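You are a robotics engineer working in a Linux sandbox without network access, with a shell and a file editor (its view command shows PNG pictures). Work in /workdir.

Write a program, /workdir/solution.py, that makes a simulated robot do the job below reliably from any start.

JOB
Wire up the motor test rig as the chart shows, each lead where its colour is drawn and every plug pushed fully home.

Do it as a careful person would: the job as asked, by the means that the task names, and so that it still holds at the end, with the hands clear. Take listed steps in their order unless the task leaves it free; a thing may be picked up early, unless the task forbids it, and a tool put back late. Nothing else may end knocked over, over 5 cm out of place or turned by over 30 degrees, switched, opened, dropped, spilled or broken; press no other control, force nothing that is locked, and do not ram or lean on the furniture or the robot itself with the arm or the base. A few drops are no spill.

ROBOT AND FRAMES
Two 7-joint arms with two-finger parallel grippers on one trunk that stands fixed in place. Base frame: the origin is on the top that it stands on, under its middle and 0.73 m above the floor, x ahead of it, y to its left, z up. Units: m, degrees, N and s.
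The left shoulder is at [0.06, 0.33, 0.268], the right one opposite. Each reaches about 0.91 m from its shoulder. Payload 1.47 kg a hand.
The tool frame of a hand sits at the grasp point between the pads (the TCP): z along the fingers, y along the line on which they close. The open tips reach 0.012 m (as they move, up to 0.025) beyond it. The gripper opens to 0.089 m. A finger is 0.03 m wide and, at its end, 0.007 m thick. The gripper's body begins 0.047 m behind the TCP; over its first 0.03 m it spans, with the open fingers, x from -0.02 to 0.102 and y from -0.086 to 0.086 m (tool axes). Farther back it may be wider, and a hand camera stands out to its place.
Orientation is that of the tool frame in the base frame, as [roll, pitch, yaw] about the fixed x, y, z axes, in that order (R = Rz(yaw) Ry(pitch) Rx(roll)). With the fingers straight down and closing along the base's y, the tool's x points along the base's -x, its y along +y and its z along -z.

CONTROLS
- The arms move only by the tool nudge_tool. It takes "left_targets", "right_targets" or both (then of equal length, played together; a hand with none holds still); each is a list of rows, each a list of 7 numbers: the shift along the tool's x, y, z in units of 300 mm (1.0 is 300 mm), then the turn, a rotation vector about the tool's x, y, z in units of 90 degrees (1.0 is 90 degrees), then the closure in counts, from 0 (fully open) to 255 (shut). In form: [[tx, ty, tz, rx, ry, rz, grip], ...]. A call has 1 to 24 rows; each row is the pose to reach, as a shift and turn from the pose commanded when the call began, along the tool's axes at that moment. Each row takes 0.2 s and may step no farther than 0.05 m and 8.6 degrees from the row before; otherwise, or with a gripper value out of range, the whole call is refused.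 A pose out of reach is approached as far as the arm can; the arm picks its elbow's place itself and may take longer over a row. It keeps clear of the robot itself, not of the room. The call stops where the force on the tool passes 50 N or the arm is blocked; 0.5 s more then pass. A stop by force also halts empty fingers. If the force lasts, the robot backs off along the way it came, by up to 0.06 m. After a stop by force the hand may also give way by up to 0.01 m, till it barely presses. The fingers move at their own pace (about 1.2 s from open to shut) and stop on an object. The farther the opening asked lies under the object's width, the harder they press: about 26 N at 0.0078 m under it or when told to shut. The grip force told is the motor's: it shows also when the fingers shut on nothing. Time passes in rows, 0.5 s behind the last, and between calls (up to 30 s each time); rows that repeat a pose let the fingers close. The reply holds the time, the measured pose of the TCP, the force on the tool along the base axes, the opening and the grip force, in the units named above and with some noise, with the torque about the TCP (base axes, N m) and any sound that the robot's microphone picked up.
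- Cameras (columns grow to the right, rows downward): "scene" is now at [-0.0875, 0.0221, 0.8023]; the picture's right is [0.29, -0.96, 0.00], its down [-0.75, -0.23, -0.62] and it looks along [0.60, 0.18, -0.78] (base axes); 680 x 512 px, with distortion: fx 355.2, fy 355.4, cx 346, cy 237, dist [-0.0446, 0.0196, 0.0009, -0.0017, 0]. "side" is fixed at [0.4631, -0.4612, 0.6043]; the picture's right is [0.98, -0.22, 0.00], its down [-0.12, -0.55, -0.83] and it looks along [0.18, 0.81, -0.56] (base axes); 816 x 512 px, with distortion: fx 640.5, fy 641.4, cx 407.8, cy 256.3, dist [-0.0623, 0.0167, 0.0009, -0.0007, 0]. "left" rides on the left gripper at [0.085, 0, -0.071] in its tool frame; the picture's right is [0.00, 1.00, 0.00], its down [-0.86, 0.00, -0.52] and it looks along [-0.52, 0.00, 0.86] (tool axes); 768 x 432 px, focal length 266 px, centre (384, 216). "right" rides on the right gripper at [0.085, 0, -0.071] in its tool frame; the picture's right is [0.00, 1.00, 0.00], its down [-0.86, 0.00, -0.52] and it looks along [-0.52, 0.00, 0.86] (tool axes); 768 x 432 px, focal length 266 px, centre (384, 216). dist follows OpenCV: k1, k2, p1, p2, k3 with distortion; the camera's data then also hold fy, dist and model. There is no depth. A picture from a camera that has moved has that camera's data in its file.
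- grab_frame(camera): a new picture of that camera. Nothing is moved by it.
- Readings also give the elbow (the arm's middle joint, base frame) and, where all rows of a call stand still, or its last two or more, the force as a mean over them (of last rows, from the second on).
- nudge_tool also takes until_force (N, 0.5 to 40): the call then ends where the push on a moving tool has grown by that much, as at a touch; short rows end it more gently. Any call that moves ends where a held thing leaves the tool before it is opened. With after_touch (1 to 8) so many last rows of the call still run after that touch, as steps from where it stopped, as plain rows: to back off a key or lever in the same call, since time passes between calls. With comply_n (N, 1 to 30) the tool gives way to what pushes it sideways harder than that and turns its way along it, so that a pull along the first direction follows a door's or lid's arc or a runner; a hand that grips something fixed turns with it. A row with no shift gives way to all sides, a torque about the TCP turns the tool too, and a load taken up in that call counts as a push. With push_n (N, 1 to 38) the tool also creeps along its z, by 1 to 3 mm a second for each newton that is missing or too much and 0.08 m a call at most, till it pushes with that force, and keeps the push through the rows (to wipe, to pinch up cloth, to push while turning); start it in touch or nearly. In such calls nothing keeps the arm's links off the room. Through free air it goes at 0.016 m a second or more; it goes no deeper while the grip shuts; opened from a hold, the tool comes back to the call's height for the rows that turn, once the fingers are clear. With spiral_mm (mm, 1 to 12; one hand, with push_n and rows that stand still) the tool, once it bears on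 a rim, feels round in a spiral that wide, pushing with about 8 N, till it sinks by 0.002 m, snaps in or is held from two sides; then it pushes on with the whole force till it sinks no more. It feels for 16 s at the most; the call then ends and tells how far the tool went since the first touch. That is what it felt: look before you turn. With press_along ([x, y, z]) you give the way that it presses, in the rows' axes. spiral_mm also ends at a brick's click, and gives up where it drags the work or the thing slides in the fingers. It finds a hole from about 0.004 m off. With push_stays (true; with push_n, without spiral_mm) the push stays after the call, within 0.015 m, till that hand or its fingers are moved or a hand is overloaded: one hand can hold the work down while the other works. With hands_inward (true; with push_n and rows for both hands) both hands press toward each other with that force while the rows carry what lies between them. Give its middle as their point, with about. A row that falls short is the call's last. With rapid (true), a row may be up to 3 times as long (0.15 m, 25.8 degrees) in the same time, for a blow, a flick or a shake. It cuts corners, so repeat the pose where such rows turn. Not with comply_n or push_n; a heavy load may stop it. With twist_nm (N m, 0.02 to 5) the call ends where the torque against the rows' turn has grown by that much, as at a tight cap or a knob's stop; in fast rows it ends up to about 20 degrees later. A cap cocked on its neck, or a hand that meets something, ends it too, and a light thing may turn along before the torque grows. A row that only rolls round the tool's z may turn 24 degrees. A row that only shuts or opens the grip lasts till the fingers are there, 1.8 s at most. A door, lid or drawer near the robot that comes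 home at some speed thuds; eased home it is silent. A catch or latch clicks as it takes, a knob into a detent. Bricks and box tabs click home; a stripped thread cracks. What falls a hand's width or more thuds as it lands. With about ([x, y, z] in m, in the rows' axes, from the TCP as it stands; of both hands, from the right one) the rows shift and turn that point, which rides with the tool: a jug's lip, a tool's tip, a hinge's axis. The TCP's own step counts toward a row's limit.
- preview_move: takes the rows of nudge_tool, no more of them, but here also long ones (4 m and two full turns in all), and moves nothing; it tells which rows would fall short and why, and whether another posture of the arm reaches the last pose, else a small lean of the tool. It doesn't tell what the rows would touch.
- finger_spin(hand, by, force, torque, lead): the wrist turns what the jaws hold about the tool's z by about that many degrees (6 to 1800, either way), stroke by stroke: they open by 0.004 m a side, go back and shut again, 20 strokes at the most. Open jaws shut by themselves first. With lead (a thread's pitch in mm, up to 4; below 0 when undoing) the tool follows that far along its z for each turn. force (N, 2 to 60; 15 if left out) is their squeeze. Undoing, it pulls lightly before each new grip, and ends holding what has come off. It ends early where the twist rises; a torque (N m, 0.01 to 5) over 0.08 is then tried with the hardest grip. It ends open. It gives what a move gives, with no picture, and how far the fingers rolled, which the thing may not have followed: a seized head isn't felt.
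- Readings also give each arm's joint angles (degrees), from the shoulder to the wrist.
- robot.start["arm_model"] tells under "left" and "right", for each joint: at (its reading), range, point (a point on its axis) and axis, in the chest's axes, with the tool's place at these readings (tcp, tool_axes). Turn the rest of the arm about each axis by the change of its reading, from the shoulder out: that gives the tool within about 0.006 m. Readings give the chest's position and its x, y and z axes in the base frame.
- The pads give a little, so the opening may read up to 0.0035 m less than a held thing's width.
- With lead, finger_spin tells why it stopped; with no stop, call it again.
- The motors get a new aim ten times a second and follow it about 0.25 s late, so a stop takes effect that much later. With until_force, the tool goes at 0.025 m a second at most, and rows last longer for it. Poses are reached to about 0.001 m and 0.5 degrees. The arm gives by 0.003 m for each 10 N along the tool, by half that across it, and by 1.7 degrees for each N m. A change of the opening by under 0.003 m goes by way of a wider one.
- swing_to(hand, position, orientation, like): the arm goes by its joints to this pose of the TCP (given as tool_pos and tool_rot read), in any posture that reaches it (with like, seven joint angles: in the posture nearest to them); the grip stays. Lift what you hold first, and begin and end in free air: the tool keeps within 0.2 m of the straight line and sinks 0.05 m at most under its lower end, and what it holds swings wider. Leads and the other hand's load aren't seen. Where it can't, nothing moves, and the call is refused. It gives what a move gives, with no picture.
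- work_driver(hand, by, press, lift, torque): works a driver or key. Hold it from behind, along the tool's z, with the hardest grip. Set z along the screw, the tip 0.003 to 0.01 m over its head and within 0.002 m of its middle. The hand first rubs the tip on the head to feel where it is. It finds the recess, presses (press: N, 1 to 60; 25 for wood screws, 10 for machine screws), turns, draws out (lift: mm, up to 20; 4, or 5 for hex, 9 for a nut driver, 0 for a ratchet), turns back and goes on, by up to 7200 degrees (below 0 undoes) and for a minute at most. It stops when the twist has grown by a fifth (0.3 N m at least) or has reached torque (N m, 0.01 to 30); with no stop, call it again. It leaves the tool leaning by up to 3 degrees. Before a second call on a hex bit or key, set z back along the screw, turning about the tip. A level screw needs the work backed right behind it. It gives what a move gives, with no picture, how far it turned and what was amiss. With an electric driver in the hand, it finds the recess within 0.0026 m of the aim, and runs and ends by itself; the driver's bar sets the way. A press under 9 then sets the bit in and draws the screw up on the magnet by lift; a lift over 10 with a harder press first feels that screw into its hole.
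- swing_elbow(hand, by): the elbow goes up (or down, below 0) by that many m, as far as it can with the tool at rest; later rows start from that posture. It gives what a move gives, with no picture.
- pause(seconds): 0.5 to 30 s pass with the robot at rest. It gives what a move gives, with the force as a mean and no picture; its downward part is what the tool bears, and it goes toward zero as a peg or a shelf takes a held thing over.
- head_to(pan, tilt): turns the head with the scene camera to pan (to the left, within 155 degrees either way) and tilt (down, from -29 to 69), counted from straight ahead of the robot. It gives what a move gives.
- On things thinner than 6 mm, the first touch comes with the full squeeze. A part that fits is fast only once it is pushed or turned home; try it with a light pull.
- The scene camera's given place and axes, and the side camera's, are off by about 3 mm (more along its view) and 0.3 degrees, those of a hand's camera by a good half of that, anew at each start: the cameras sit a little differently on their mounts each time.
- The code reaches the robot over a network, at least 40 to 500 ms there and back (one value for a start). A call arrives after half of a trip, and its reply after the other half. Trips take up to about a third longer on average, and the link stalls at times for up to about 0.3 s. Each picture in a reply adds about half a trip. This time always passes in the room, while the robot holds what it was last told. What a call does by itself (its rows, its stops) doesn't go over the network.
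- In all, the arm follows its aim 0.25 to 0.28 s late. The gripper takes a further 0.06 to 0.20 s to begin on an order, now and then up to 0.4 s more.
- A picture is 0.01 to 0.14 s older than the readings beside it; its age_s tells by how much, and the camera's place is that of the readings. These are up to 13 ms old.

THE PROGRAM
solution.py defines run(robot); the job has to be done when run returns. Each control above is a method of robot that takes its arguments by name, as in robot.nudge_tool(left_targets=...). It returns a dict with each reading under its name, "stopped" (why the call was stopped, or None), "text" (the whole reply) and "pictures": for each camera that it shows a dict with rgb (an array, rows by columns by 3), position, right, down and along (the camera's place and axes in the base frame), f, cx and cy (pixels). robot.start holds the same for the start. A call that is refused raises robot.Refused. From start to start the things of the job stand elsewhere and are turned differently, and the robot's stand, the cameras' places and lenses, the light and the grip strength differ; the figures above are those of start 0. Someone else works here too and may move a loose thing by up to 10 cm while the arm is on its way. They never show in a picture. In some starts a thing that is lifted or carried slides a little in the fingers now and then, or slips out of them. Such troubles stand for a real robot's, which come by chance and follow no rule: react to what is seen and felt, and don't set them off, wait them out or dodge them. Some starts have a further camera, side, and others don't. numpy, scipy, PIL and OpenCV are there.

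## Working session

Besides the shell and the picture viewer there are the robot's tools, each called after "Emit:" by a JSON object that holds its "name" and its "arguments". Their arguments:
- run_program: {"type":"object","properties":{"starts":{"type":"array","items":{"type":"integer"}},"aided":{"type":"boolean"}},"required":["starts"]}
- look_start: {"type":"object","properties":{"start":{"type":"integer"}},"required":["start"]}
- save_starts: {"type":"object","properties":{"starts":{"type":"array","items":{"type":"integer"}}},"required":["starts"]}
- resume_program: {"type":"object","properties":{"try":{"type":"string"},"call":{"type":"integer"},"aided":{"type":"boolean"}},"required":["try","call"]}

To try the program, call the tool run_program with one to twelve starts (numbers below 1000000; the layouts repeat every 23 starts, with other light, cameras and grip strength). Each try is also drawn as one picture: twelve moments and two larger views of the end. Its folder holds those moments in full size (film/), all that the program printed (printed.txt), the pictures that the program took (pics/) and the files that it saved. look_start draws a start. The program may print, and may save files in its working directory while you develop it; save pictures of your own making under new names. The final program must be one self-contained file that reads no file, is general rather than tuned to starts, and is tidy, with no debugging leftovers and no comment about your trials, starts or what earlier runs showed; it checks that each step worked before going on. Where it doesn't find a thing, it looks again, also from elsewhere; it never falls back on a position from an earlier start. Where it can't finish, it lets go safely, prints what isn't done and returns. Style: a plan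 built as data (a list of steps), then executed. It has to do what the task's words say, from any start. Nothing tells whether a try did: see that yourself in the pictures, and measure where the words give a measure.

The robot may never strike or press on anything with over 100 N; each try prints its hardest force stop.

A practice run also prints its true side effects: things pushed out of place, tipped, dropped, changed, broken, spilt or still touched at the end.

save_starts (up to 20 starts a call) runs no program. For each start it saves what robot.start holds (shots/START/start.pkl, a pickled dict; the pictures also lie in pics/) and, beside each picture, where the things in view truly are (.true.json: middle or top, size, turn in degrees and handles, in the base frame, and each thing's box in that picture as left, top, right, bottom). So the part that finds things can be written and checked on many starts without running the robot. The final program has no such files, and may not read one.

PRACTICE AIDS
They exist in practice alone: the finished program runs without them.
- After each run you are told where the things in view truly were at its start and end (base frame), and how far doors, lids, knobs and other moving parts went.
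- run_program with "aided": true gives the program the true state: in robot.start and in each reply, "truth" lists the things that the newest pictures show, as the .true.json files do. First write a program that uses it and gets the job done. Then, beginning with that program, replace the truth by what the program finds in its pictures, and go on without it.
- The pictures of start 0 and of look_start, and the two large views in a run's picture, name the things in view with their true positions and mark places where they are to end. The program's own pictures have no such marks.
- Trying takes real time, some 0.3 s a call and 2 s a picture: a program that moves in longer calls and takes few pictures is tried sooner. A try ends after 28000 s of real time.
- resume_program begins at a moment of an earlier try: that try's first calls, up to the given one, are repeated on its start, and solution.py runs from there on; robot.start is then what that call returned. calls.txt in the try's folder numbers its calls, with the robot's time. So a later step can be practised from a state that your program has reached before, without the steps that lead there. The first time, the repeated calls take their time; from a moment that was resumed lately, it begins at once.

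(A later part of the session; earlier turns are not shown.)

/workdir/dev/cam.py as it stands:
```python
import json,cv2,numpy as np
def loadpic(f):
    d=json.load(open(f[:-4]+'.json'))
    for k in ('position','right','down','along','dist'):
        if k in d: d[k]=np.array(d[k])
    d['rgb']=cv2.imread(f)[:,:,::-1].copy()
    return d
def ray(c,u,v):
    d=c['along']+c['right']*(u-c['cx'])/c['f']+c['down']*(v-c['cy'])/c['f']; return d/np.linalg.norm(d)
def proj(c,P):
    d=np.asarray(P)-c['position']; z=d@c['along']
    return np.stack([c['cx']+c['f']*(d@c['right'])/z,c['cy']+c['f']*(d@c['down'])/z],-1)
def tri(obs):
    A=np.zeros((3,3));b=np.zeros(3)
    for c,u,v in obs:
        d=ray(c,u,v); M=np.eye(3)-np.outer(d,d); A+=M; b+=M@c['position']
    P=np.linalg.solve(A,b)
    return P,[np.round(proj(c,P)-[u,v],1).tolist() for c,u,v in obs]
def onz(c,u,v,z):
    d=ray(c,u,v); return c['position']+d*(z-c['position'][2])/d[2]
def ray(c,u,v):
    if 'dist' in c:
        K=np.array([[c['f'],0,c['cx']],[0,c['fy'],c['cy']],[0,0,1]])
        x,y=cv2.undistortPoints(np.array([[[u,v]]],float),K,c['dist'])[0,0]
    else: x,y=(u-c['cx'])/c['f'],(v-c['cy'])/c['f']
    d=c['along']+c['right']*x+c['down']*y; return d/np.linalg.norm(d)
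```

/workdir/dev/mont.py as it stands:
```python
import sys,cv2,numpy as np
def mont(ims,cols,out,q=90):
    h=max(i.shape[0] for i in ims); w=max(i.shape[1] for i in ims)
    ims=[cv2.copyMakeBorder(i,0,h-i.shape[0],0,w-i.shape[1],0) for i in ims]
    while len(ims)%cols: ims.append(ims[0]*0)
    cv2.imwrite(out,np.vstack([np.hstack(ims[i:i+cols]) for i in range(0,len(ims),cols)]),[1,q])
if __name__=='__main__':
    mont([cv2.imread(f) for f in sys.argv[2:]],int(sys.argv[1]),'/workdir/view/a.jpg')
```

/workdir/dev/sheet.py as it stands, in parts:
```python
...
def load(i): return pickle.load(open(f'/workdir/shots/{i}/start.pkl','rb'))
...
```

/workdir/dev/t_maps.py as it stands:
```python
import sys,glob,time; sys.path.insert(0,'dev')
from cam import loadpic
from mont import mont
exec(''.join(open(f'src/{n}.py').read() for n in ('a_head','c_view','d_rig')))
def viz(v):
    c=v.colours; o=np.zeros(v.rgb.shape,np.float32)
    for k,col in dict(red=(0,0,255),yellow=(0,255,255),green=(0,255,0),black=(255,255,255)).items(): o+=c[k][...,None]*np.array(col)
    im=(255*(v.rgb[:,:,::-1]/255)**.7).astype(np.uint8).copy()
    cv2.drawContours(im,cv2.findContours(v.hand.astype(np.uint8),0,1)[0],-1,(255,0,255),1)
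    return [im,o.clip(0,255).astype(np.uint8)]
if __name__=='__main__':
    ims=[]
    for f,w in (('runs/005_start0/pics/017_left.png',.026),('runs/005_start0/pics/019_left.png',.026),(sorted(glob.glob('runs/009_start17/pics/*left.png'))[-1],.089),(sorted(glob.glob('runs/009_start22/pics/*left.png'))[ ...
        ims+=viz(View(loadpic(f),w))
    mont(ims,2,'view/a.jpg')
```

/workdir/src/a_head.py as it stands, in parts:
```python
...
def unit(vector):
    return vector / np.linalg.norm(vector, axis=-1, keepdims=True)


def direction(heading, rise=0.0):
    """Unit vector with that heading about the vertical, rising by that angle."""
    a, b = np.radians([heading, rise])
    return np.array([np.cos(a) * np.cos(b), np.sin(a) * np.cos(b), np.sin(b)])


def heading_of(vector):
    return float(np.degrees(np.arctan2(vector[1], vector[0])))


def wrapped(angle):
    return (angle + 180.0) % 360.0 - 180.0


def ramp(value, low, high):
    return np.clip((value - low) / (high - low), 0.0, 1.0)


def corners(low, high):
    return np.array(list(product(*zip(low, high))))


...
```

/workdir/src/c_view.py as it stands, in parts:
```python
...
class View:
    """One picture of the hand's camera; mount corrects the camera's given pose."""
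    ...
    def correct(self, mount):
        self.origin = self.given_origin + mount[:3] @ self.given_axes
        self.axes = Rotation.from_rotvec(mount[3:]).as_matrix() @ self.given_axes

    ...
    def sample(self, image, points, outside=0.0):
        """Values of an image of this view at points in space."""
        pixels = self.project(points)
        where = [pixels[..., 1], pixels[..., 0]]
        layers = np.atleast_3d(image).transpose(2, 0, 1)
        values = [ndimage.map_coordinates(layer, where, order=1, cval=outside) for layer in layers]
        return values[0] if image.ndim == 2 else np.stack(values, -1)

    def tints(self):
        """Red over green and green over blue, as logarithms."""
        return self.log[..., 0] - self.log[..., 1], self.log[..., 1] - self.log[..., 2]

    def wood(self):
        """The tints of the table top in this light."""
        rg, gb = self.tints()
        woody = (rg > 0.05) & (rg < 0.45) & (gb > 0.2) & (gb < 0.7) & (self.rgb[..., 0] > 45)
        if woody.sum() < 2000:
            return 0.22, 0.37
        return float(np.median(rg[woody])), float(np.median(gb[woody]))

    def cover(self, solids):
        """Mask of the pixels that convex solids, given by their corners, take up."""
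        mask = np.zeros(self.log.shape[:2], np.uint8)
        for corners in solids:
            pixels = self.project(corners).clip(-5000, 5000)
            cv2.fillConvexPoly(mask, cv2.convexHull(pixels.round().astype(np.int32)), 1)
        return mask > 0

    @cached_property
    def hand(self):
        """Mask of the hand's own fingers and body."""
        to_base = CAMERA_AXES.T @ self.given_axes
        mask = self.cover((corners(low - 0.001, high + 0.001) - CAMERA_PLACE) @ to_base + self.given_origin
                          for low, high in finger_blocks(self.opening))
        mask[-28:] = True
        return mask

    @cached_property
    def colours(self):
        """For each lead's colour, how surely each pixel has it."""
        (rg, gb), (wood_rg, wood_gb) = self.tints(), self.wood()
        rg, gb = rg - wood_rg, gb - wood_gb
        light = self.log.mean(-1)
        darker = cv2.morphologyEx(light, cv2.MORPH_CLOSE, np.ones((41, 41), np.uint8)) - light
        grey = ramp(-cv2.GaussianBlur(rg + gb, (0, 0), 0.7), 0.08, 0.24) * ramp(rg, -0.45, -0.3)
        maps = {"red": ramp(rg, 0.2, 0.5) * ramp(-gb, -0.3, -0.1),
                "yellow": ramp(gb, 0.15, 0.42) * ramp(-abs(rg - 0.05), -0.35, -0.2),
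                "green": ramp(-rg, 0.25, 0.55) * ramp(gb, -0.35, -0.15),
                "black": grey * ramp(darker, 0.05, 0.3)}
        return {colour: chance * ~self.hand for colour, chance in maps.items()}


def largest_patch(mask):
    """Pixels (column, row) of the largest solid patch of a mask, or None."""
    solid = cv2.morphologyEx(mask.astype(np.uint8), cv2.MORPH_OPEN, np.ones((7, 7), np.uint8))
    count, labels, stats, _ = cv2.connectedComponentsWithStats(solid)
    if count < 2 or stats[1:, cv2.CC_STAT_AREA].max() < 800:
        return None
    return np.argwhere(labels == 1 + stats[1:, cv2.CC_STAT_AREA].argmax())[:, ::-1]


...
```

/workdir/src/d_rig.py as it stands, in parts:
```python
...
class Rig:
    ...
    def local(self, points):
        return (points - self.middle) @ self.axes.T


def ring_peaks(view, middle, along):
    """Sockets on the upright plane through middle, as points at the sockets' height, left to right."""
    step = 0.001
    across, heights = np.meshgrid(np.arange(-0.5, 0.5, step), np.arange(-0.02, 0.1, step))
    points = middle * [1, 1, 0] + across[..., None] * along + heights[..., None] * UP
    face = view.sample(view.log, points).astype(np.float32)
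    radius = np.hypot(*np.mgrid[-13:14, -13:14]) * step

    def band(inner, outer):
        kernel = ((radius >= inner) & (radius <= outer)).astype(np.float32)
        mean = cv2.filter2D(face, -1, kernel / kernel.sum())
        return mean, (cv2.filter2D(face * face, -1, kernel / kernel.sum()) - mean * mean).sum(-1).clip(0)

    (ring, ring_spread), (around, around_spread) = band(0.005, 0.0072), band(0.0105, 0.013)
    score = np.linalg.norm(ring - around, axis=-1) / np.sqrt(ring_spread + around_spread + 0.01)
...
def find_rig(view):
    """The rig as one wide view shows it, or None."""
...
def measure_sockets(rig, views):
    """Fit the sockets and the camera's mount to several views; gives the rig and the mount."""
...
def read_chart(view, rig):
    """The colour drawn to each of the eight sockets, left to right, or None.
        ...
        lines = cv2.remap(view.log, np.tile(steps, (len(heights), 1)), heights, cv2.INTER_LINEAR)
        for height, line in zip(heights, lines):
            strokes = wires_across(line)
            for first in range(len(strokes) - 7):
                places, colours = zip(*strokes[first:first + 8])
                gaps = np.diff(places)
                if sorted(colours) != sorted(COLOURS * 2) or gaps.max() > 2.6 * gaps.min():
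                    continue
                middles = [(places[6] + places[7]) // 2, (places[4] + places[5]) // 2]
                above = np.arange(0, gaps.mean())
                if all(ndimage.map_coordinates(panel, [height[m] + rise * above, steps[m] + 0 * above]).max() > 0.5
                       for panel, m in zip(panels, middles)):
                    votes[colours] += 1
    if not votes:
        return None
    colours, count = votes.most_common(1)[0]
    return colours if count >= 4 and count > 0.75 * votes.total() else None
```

View /workdir/view/a.jpg

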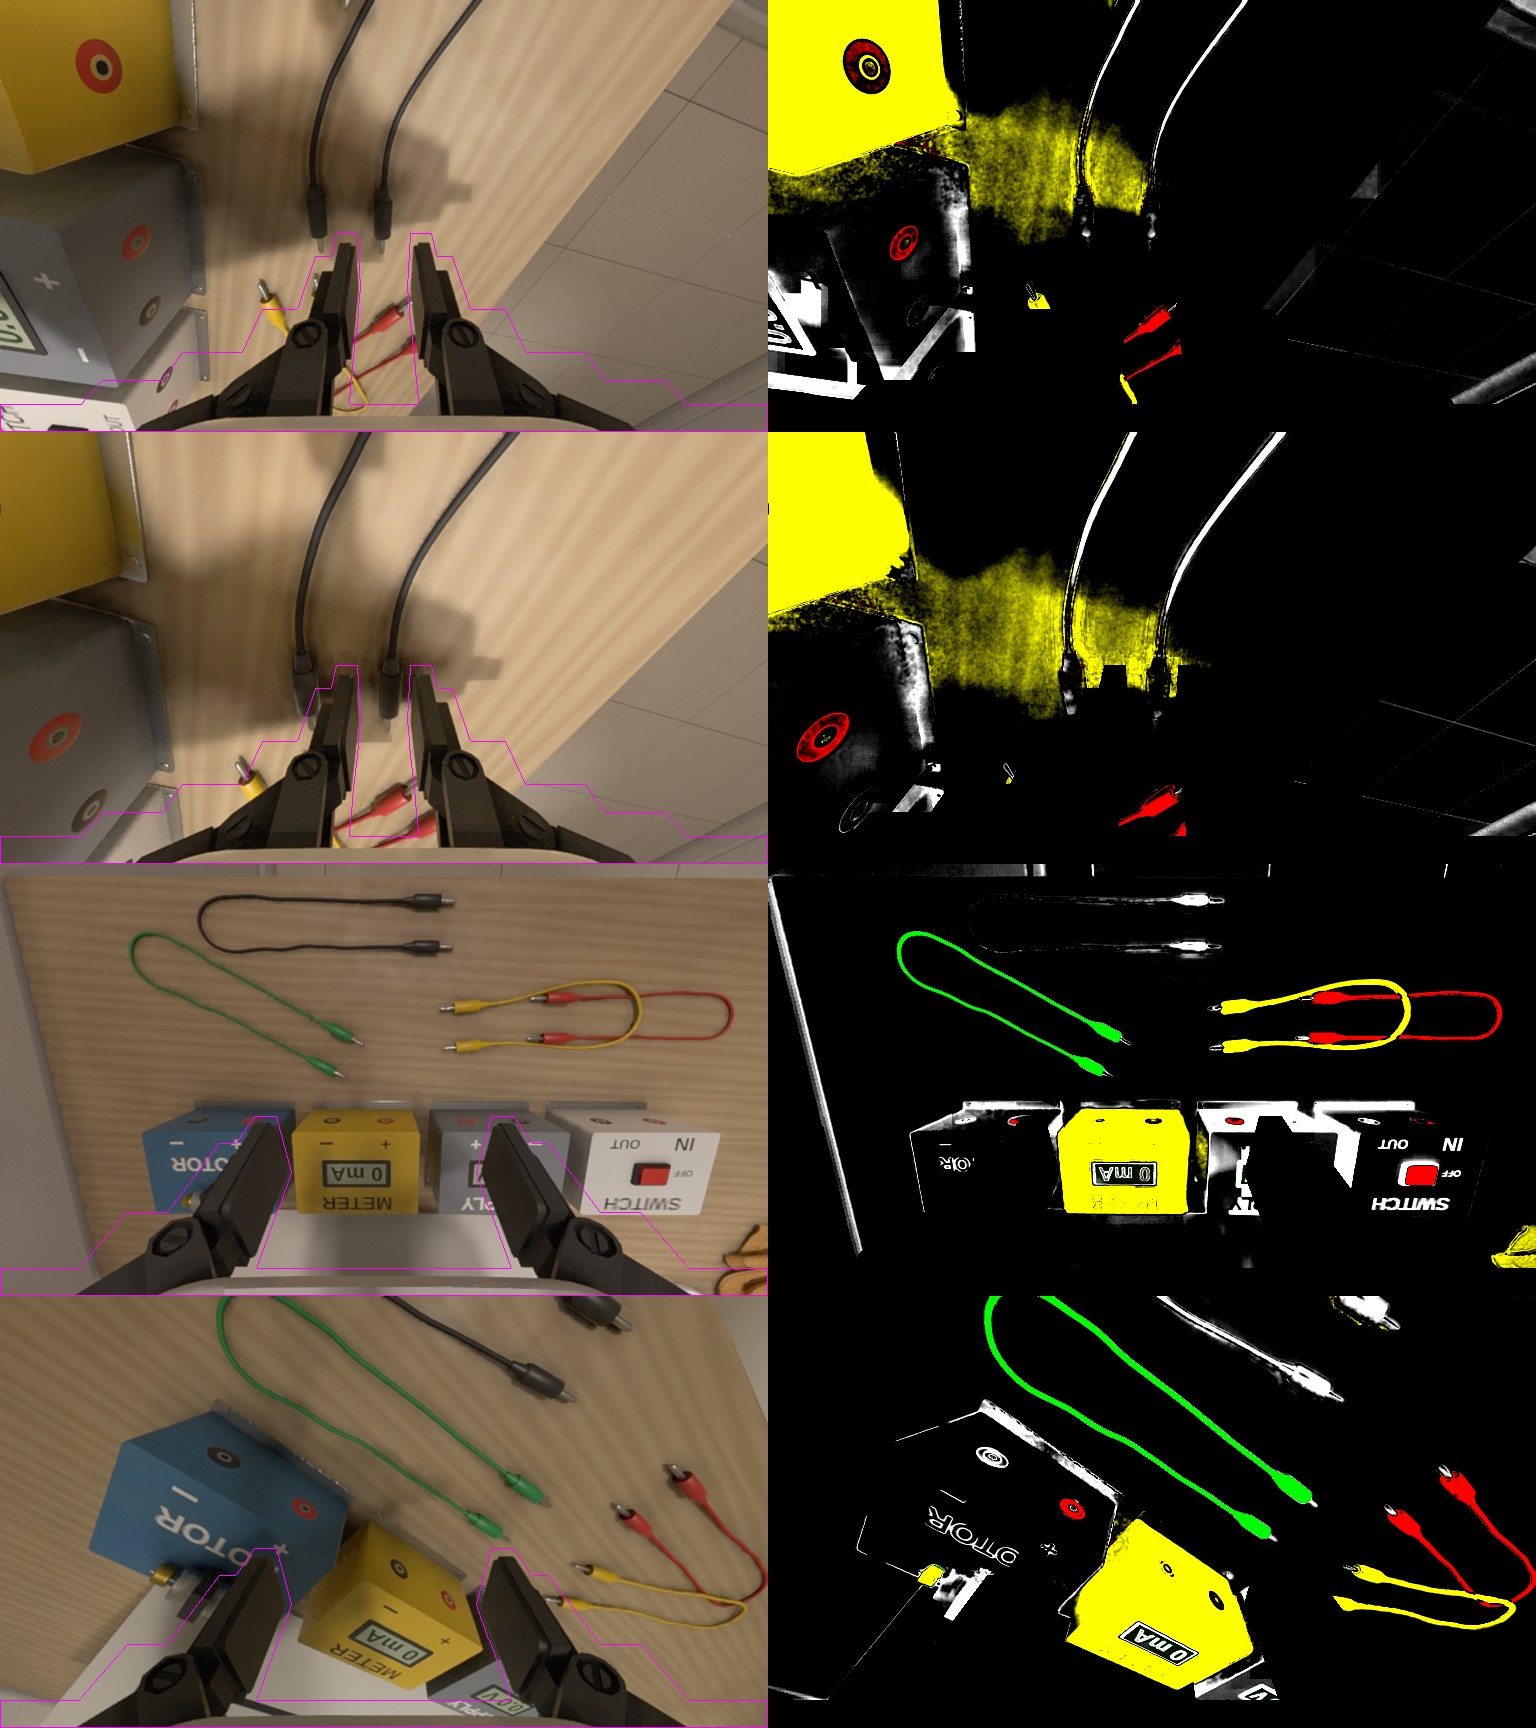

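```bash
cd /workdir; python3 - <<'E'
s=open('src/c_view.py').read()
i=s.index("    @cached_property\n    def colours"); j=s.index("def largest_patch")
s=s[:i]+'''    @cached_property
    def colours(self):
        """For each lead's colour, how surely each pixel has it, judged against the wood around it."""
        (rg, gb), (wood_rg, wood_gb) = self.tints(), self.wood()
        light = self.log.mean(-1)
        darker = cv2.morphologyEx(light, cv2.MORPH_CLOSE, np.ones((27, 27), np.uint8)) - light
        bare = (abs(rg - wood_rg - 0.05) < 0.2) & (abs(gb - wood_gb - 0.17) < 0.28) & (darker < 0.45) & ~self.hand
        bare = ndimage.binary_erosion(bare, iterations=2).astype(np.float32)[..., None]
        wide = np.array([wood_rg, 0.0, -wood_gb]) + np.median(self.log[..., 1])
        total, weight = 1e-5 * wide, 1e-5
        for sigma, share in ((7, 1.0), (25, 0.02)):
            total = total + share * cv2.GaussianBlur(self.log * bare, (0, 0), sigma)
            weight = weight + share * cv2.GaussianBlur(bare, (0, 0), sigma)[..., None]
        r, g, b = (self.log - total / weight).astype(np.float32).transpose(2, 0, 1)
        maps = {"red": ramp(r - g, 0.2, 0.5),
                "yellow": ramp(g - b, 0.15, 0.42) * ramp(gb - wood_gb, 0.2, 0.4) * ramp(-abs(r - g), -0.4, -0.25),
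                "green": ramp(g - r, 0.25, 0.55) * ramp(gb - wood_gb, -0.35, -0.15)}
        dull = 1 - np.maximum.reduce(list(maps.values()))
        maps["black"] = ramp(2 * (b - r) - g, 0.45, 1.1) * dull * ramp(r - g, -0.5, -0.3)
        return {colour: chance * ~self.hand for colour, chance in maps.items()}


'''+s[j:]
open('src/c_view.py','w').write(s)
E
python3 dev/t_maps.py
```

```text
(no output)
```

View /workdir/view/a.jpg

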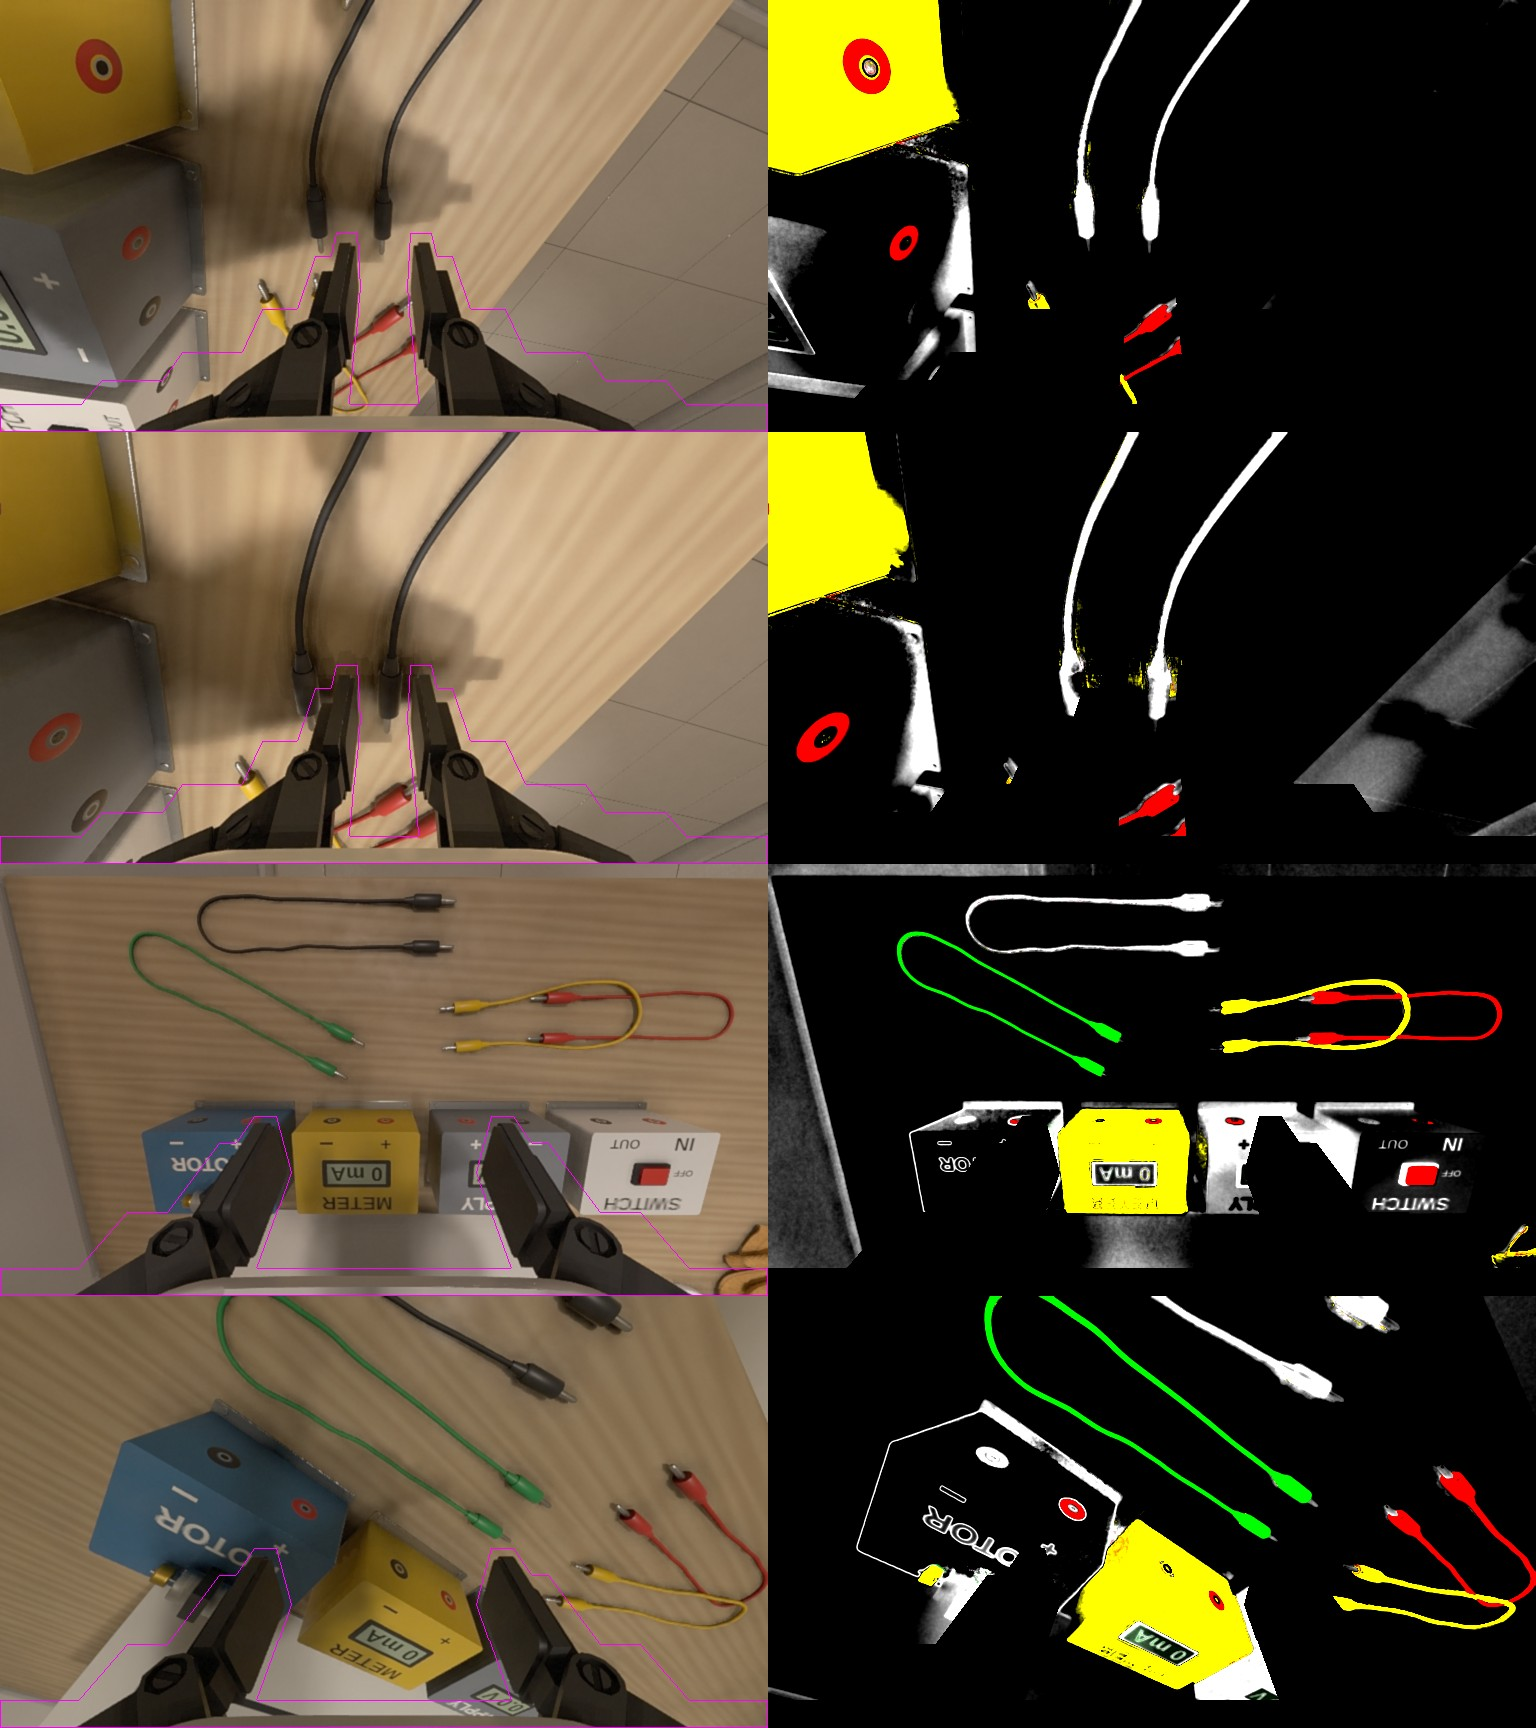

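```bash
cd /workdir; python3 - <<'E'
s=open('src/d_rig.py').read()
s=s.replace('''        return (points - self.middle) @ self.axes.T
''','''        return (points - self.middle) @ self.axes.T

    @cached_property
    def blocks(self):
        """The boxes, their feet and what stands on them, as (low corner, high corner) in the rig's axes."""
        blocks = []
        for middle in self.local(self.sockets)[:, 0].reshape(4, 2).mean(1):
            for half, front, back, top in ((BOX_WIDTH / 2, 0.0, BOX_DEPTH, BOX_TOP),
                                           (BOX_WIDTH / 2, 0.010, BOX_DEPTH, 0.004),
                                           (0.03, -0.025, BOX_DEPTH, BOX_TOP + 0.035)):
                blocks.append((np.array([middle - half, -back, 0.0]), np.array([middle + half, front, top])))
        return blocks

    def hides(self, view):
        """Mask of the boxes in a view."""
        return view.cover(self.middle + corners(low - 0.001, high + 0.001) @ self.axes for low, high in self.blocks)
''')
s=s.replace('''                middles = [(places[6] + places[7]) // 2, (places[4] + places[5]) // 2]
                above = np.arange(0, gaps.mean())
                if all(ndimage.map_coordinates(panel, [height[m] + rise * above, steps[m] + 0 * above]).max() > 0.5
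                       for panel, m in zip(panels, middles)):
                    votes[colours] += 1''','''                above = np.arange(0, gaps.mean())
                tests = [(panel, int(np.clip(places[k] + share * gaps[k], 0, columns - 1)))
                         for panel, k in zip(panels, (6, 4)) for share in (-0.3, 0.5, 1.3)]
                if all(ndimage.map_coordinates(panel, [height[at] + rise * above, steps[at] + 0 * above], order=1).max()
                       > 0.5 for panel, at in tests):
                    votes[colours] += 1''')
open('src/d_rig.py','w').write(s)
E
cat > src/e_plugs.py <<'E'
# ---------------------------------------------------------------- plugs and cables

class Plug(namedtuple("Plug", "front heading rise score")):
    """A plug: the middle of its barrel's front, where its pin points, and how well it was seen."""

    @property
    def axis(self):
        return direction(self.heading, self.rise)

    @property
    def middle(self):
        return self.front - BARREL / 2 * self.axis


def plug_template(angle):
    """Weights, a millimetre a cell, that match a plug's outline about the middle of its barrel."""
    rows, columns = np.mgrid[-45:46, -45:46] * 0.001
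    c, s = np.cos(np.radians(angle)), np.sin(np.radians(angle))
    ahead, aside = columns * c + rows * s - BARREL / 2, abs(rows * c - columns * s)
    template = np.zeros(rows.shape, np.float32)
    for weight, start, end, inner, outer in ((0.5, -0.024, -0.002, 0.0, 0.0025), (0.5, -0.024, -0.002, 0.0025, 0.0048),
                                             (-0.7, -0.024, -0.002, 0.009, 0.012), (-0.3, 0.003, 0.008, 0.0035, 0.006),
                                             (-0.2, 0.020, 0.030, 0.0, 0.003), (0.15, -0.035, -0.028, 0.0, 0.002),
                                             (0.15, -0.055, -0.043, 0.0, 0.002)):
        zone = (ahead >= start) & (ahead <= end) & (aside >= inner) & (aside <= outer)
        template += weight * zone / zone.sum()
    return template / 1.3


def spot_plugs(view, chance, rig, height=RADIUS):
    """Plugs lying at that height in a map of one colour, best first."""
    along, out = np.meshgrid(np.arange(-0.5, 0.5, 0.001), np.arange(-0.1, 0.32, 0.001))
    points = rig.middle + along[..., None] * rig.along + out[..., None] * rig.out + height * UP
    top = view.sample(chance, points).astype(np.float32)
    angles = np.arange(0, 360, 10)
    scores = np.array([cv2.filter2D(top, -1, plug_template(angle)) for angle in angles])
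    best = scores.max(0)
    plugs = []
    for row, column in np.argwhere((best == ndimage.maximum_filter(best, 9)) & (best > 0.5)):
        heading = heading_of(rig.along) - angles[scores[:, row, column].argmax()]
        front = points[row, column] + BARREL / 2 * direction(heading)
        plugs.append(Plug(front, heading, 0.0, float(best[row, column])))
    plugs.sort(key=lambda plug: -plug.score)
    return [plug for k, plug in enumerate(plugs) if not any(overlap(plug, other) for other in plugs[:k])]


def overlap(plug, other):
    gap = plug.middle - other.middle
    return abs(gap @ other.axis) < BARREL and np.linalg.norm(np.cross(gap, other.axis)) < 1.6 * RADIUS


def outline_contrast(view, chance, plug, margin):
    """How much more of the plug's colour lies inside than outside, at points round its outline."""
    axis, sight = plug.axis, unit(plug.middle - view.origin)
    side = unit(np.cross(axis, sight))
    forward, over = np.cross(sight, side), np.cross(side, axis)
    over = over * np.sign(over @ forward)
    behind = np.r_[np.linspace(0.002, BARREL - 0.002, 8), BARREL + 0.004, BARREL + 0.007, BARREL + CONE]
    radii = np.r_[[RADIUS] * 8, 0.0034, 0.0029, 0.0022]
    rim = np.radians([35, 42, 49, 56])[:, None]
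    points, normals = [], []
    for way in (side, -side):
        points += [plug.front - behind[:, None] * axis + radii[:, None] * way,
                   plug.front + RADIUS * (np.cos(rim) * way + np.sin(rim) * over)]
        normals += [np.tile(way, (len(behind), 1)), unit(np.sin(rim) * forward + np.cos(rim) * way * (over @ forward))]
    points, normals = np.vstack(points), np.vstack(normals)
    inside, outside = view.sample(chance, np.array([points - margin * normals, points + margin * normals]))
    return inside - outside


def fit_plug(sights, guess, may_rise=True):
    """Fit a plug in space to (view, colour map) pairs, from a guess made in the first of them."""
    def plug_at(x, score=0.0):
        return Plug(x[:3], np.degrees(x[3] / 0.02), np.degrees(x[4] / 0.02), score)

    def misfit(x, maps, margin):
        plug = plug_at(x)
        lowest = min(plug.front[2], plug.front[2] - BARREL * plug.axis[2])
        contrasts = [outline_contrast(view, chance, plug, margin) for (view, _), chance in zip(sights, maps)]
        pull = 0.1 if may_rise else 10.0
        return np.r_[1 - np.concatenate(contrasts), min(lowest - RADIUS, 0) / 0.0003,
                     pull * np.tanh((plug.middle[2] - RADIUS) / 0.002), pull * np.tanh(plug.rise / 3)]

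    eye = sights[0][0].origin
    heights = np.arange(RADIUS, 0.06, 0.003) if may_rise else [RADIUS]
    starts = []
    for height, rise, turn in product(heights, (0, -15, 15, -30) if may_rise else (0,), (0, 180)):
        middle = eye + (guess.middle - eye) * (eye[2] - height) / (eye[2] - guess.middle[2])
        heading = guess.heading + turn
        starts.append(np.r_[middle + BARREL / 2 * direction(heading, rise), np.radians([heading, rise]) * 0.02])
    rough = [cv2.GaussianBlur(chance, (0, 0), 2.0) for _, chance in sights]
    fine = [cv2.GaussianBlur(chance, (0, 0), 0.8) for _, chance in sights]
    fits = []
    for same_way in (starts[0::2], starts[1::2]):
        x = min(same_way, key=lambda x: np.sum(misfit(x, rough, 0.002) ** 2))
        for maps, margin in ((rough, 0.002), (fine, 0.001)):
            x = optimize.least_squares(misfit, x, args=(maps, margin), diff_step=None, x_scale=0.001, max_nfev=40).x
        plug = plug_at(x)
        score = min(outline_contrast(view, chance, plug, 0.0018).mean() for view, chance in sights)
        tail, tip = np.mean([view.sample(chance, plug.front + np.array([-0.043, 0.020])[:, None, None] * plug.axis
                                         + np.linspace(-0.002, 0.002, 5)[:, None] * np.cross(plug.axis, UP)).max(1)
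                             for view, chance in sights], 0)
        fits.append((score + 0.15 * (tail - tip), plug_at(x, float(score))))
    return max(fits, key=lambda fit: fit[0])[1]


E
cat > dev/t_plug.py <<'E'
import sys,glob,time,json; sys.path.insert(0,'dev')
from cam import loadpic
exec(''.join(open(f'src/{n}.py').read() for n in ('a_head','c_view','d_rig','e_plugs')))
np.set_printoptions(precision=1,suppress=True,linewidth=200)
for d in sorted(glob.glob('runs/009_*')):
    st=int(d.split('start')[1])
    th={(t['name'].split()[0],tuple(t['centre'])) for f in glob.glob(f'shots/{st}/pics/*.true.json') for t in json.load(open(f))['things'] if 'plug' in t['name']}
    fs=sorted(glob.glob(d+'/pics/*left.png'))[1:]
    V=[View(loadpic(f),0.089) for f in fs]
    rig,mount=measure_sockets(find_rig(V[0]),V[2:8])
    for v in V: v.correct(mount)
    if '-c' in sys.argv: print(read_chart(V[1],rig))
    t=time.time(); s=''
    for col in COLOURS:
        S=[(v,v.colours[col]*~rig.hides(v)) for v in (V[8],V[9])]
        ps=spot_plugs(*S[0],rig)
        s+=f' | {col[0]} '+str([round(p.score,2) for p in ps])
        for p in ps[:2]:
            q=fit_plug(S,p)
            c=q.front-0.010*q.axis
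            e=min([np.array(x[1])-[0,0,.0005] for x in th if x[0]==col],key=lambda x:np.linalg.norm(x-c))
            s+=f' {(c-e)*1000}{wrapped(q.heading-p.heading):.0f},{q.rise:.0f},{q.score:.2f}'
    print(st,s,round(time.time()-t,1))
E
python3 dev/t_plug.py -c
```

```text
('red', 'yellow', 'black', 'red', 'yellow', 'green', 'green', 'black')
0  | r [0.97, 0.94, 0.55, 0.55, 0.55, 0.5] [-0.2  0.1  3.1]-2,1,1.00 [-0.1 -0.1  2.5]-3,0,1.00 | y [0.98, 0.96, 0.58, 0.54, 0.52, 0.52, 0.51, 0.5] [ 0.9 -1.   2.1]1,1,0.92 [ 1.2 -1.5  2.1]-5,4,0.94 | g [0.98, 0.97, 0.51] [ 1.  -2.1  3.3]-1,2,0.99 [ 1.2 -1.2  1.7]-1,4,1.00 | b [0.89, 0.87, 0.72, 0.65, 0.64, 0.63] [ 0.4 -0.5  0.1]6,0,0.95 [ 0.9 -0.2 -0. ]6,0,0.97 9.5
('red', 'yellow', 'black', 'red', 'yellow', 'green', 'green', 'black')
14  | r [0.94, 0.93, 0.5] [0.6 0.1 1.4]-2,5,1.00 [-0.1  0.   2.1]-2,6,1.00 | y [0.98, 0.97, 0.58, 0.52, 0.5] [ 0.7 -0.8  3.1]2,2,1.00 [ 0.2 -0.4  3.1]1,-18,0.98 | g [0.94, 0.93, 0.59, 0.53] [0.8 0.3 2.2]-3,-13,1.00 [0.2 0.6 2.2]-4,-0,1.00 | b [0.9, 0.88, 0.58, 0.55, 0.54, 0.51] [0.3 0.  0.6]-4,1,0.91 [-0.  -0.3  0.6]-3,2,0.91 8.3
('red', 'yellow', 'black', 'red', 'yellow', 'green', 'green', 'black')
17  | r [0.98, 0.98, 0.55] [1.8 1.6 4.5]2,-2,0.96 [1.1 1.7 3.8]-0,-2,0.96 | y [0.97, 0.96, 0.6, 0.57, 0.57, 0.56, 0.55, 0.54] [0.7 0.9 3.2]-4,-2,0.90 [0.8 0.5 2.7]-4,-5,0.94 | g [0.98, 0.97] [ 1.3 -0.1  3.5]4,4,1.00 [1.8 0.1 3.6]3,5,1.00 | b [0.98, 0.95, 0.58, 0.53] [-0.5  2.2  3.6]2,-5,0.74 [0.5 2.4 5.2]0,-1,0.73 7.4
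('red', 'yellow', 'black', 'red', 'yellow', 'green', 'green', 'black')
22  | r [0.96, 0.95, 0.52] [-0.8 -0.6  1.9]3,-0,0.99 [-1.  -0.2  2.8]4,-1,1.00 | y [0.99, 0.98, 0.6, 0.57, 0.52, 0.52] [-0.8 -1.1  1. ]-0,-5,0.92 [-0.3 -0.8  1.1]-2,-3,0.96 | g [0.94, 0.93] [-0.9  0.2  3.2]-5,6,1.00 [ 0.1 -0.5  2.7]-4,5,1.00 | b [0.91, 0.9, 0.58, 0.55] [-1.6  1.   0.7]-4,-4,0.82 [-3.   0.3  1.7]-3,-4,0.78 8.1
('red', 'yellow', 'black', 'red', 'yellow', 'green', 'green', 'black')
3  | r [0.99, 0.97] [-0.3  0.1  0.4]-0,1,1.00 [-1.  -0.5  0.8]-0,2,1.00 | y [0.96, 0.93, 0.57, 0.52, 0.5] [-0.1 -0.6  3.2]3,4,1.00 [-0.8 -0.7  3.3]5,2,1.00 | g [0.93, 0.92] [0.1 0.9 1.4]-5,5,1.00 [0.5 0.9 1.5]-3,5,0.99 | b [0.94, 0.91, 0.58, 0.57, 0.56] [-1.   0.8  1.5]1,4,0.88 [-1.2  0.9  0.9]3,3,0.90 9.6
('red', 'yellow', 'black', 'red', 'yellow', 'green', 'green', 'black')
8  | r [0.98, 0.98, 0.51] [0.  1.  3.5]1,-0,1.00 [-0.1  0.7  3.8]1,1,1.00 | y [0.98, 0.97, 0.56, 0.54, 0.52] [0.5 0.5 2.5]2,-14,0.91 [ 0.6 -0.6  2.7]1,2,0.99 | g [0.99, 0.94] [0.7 0.5 3.4]3,3,1.00 [1.1 0.9 3. ]5,6,1.00 | b [0.98, 0.97, 0.61] [-0.1  2.7  1.8]5,-1,0.70 [0.1 0.9 0.1]3,0,0.72 8.3
```

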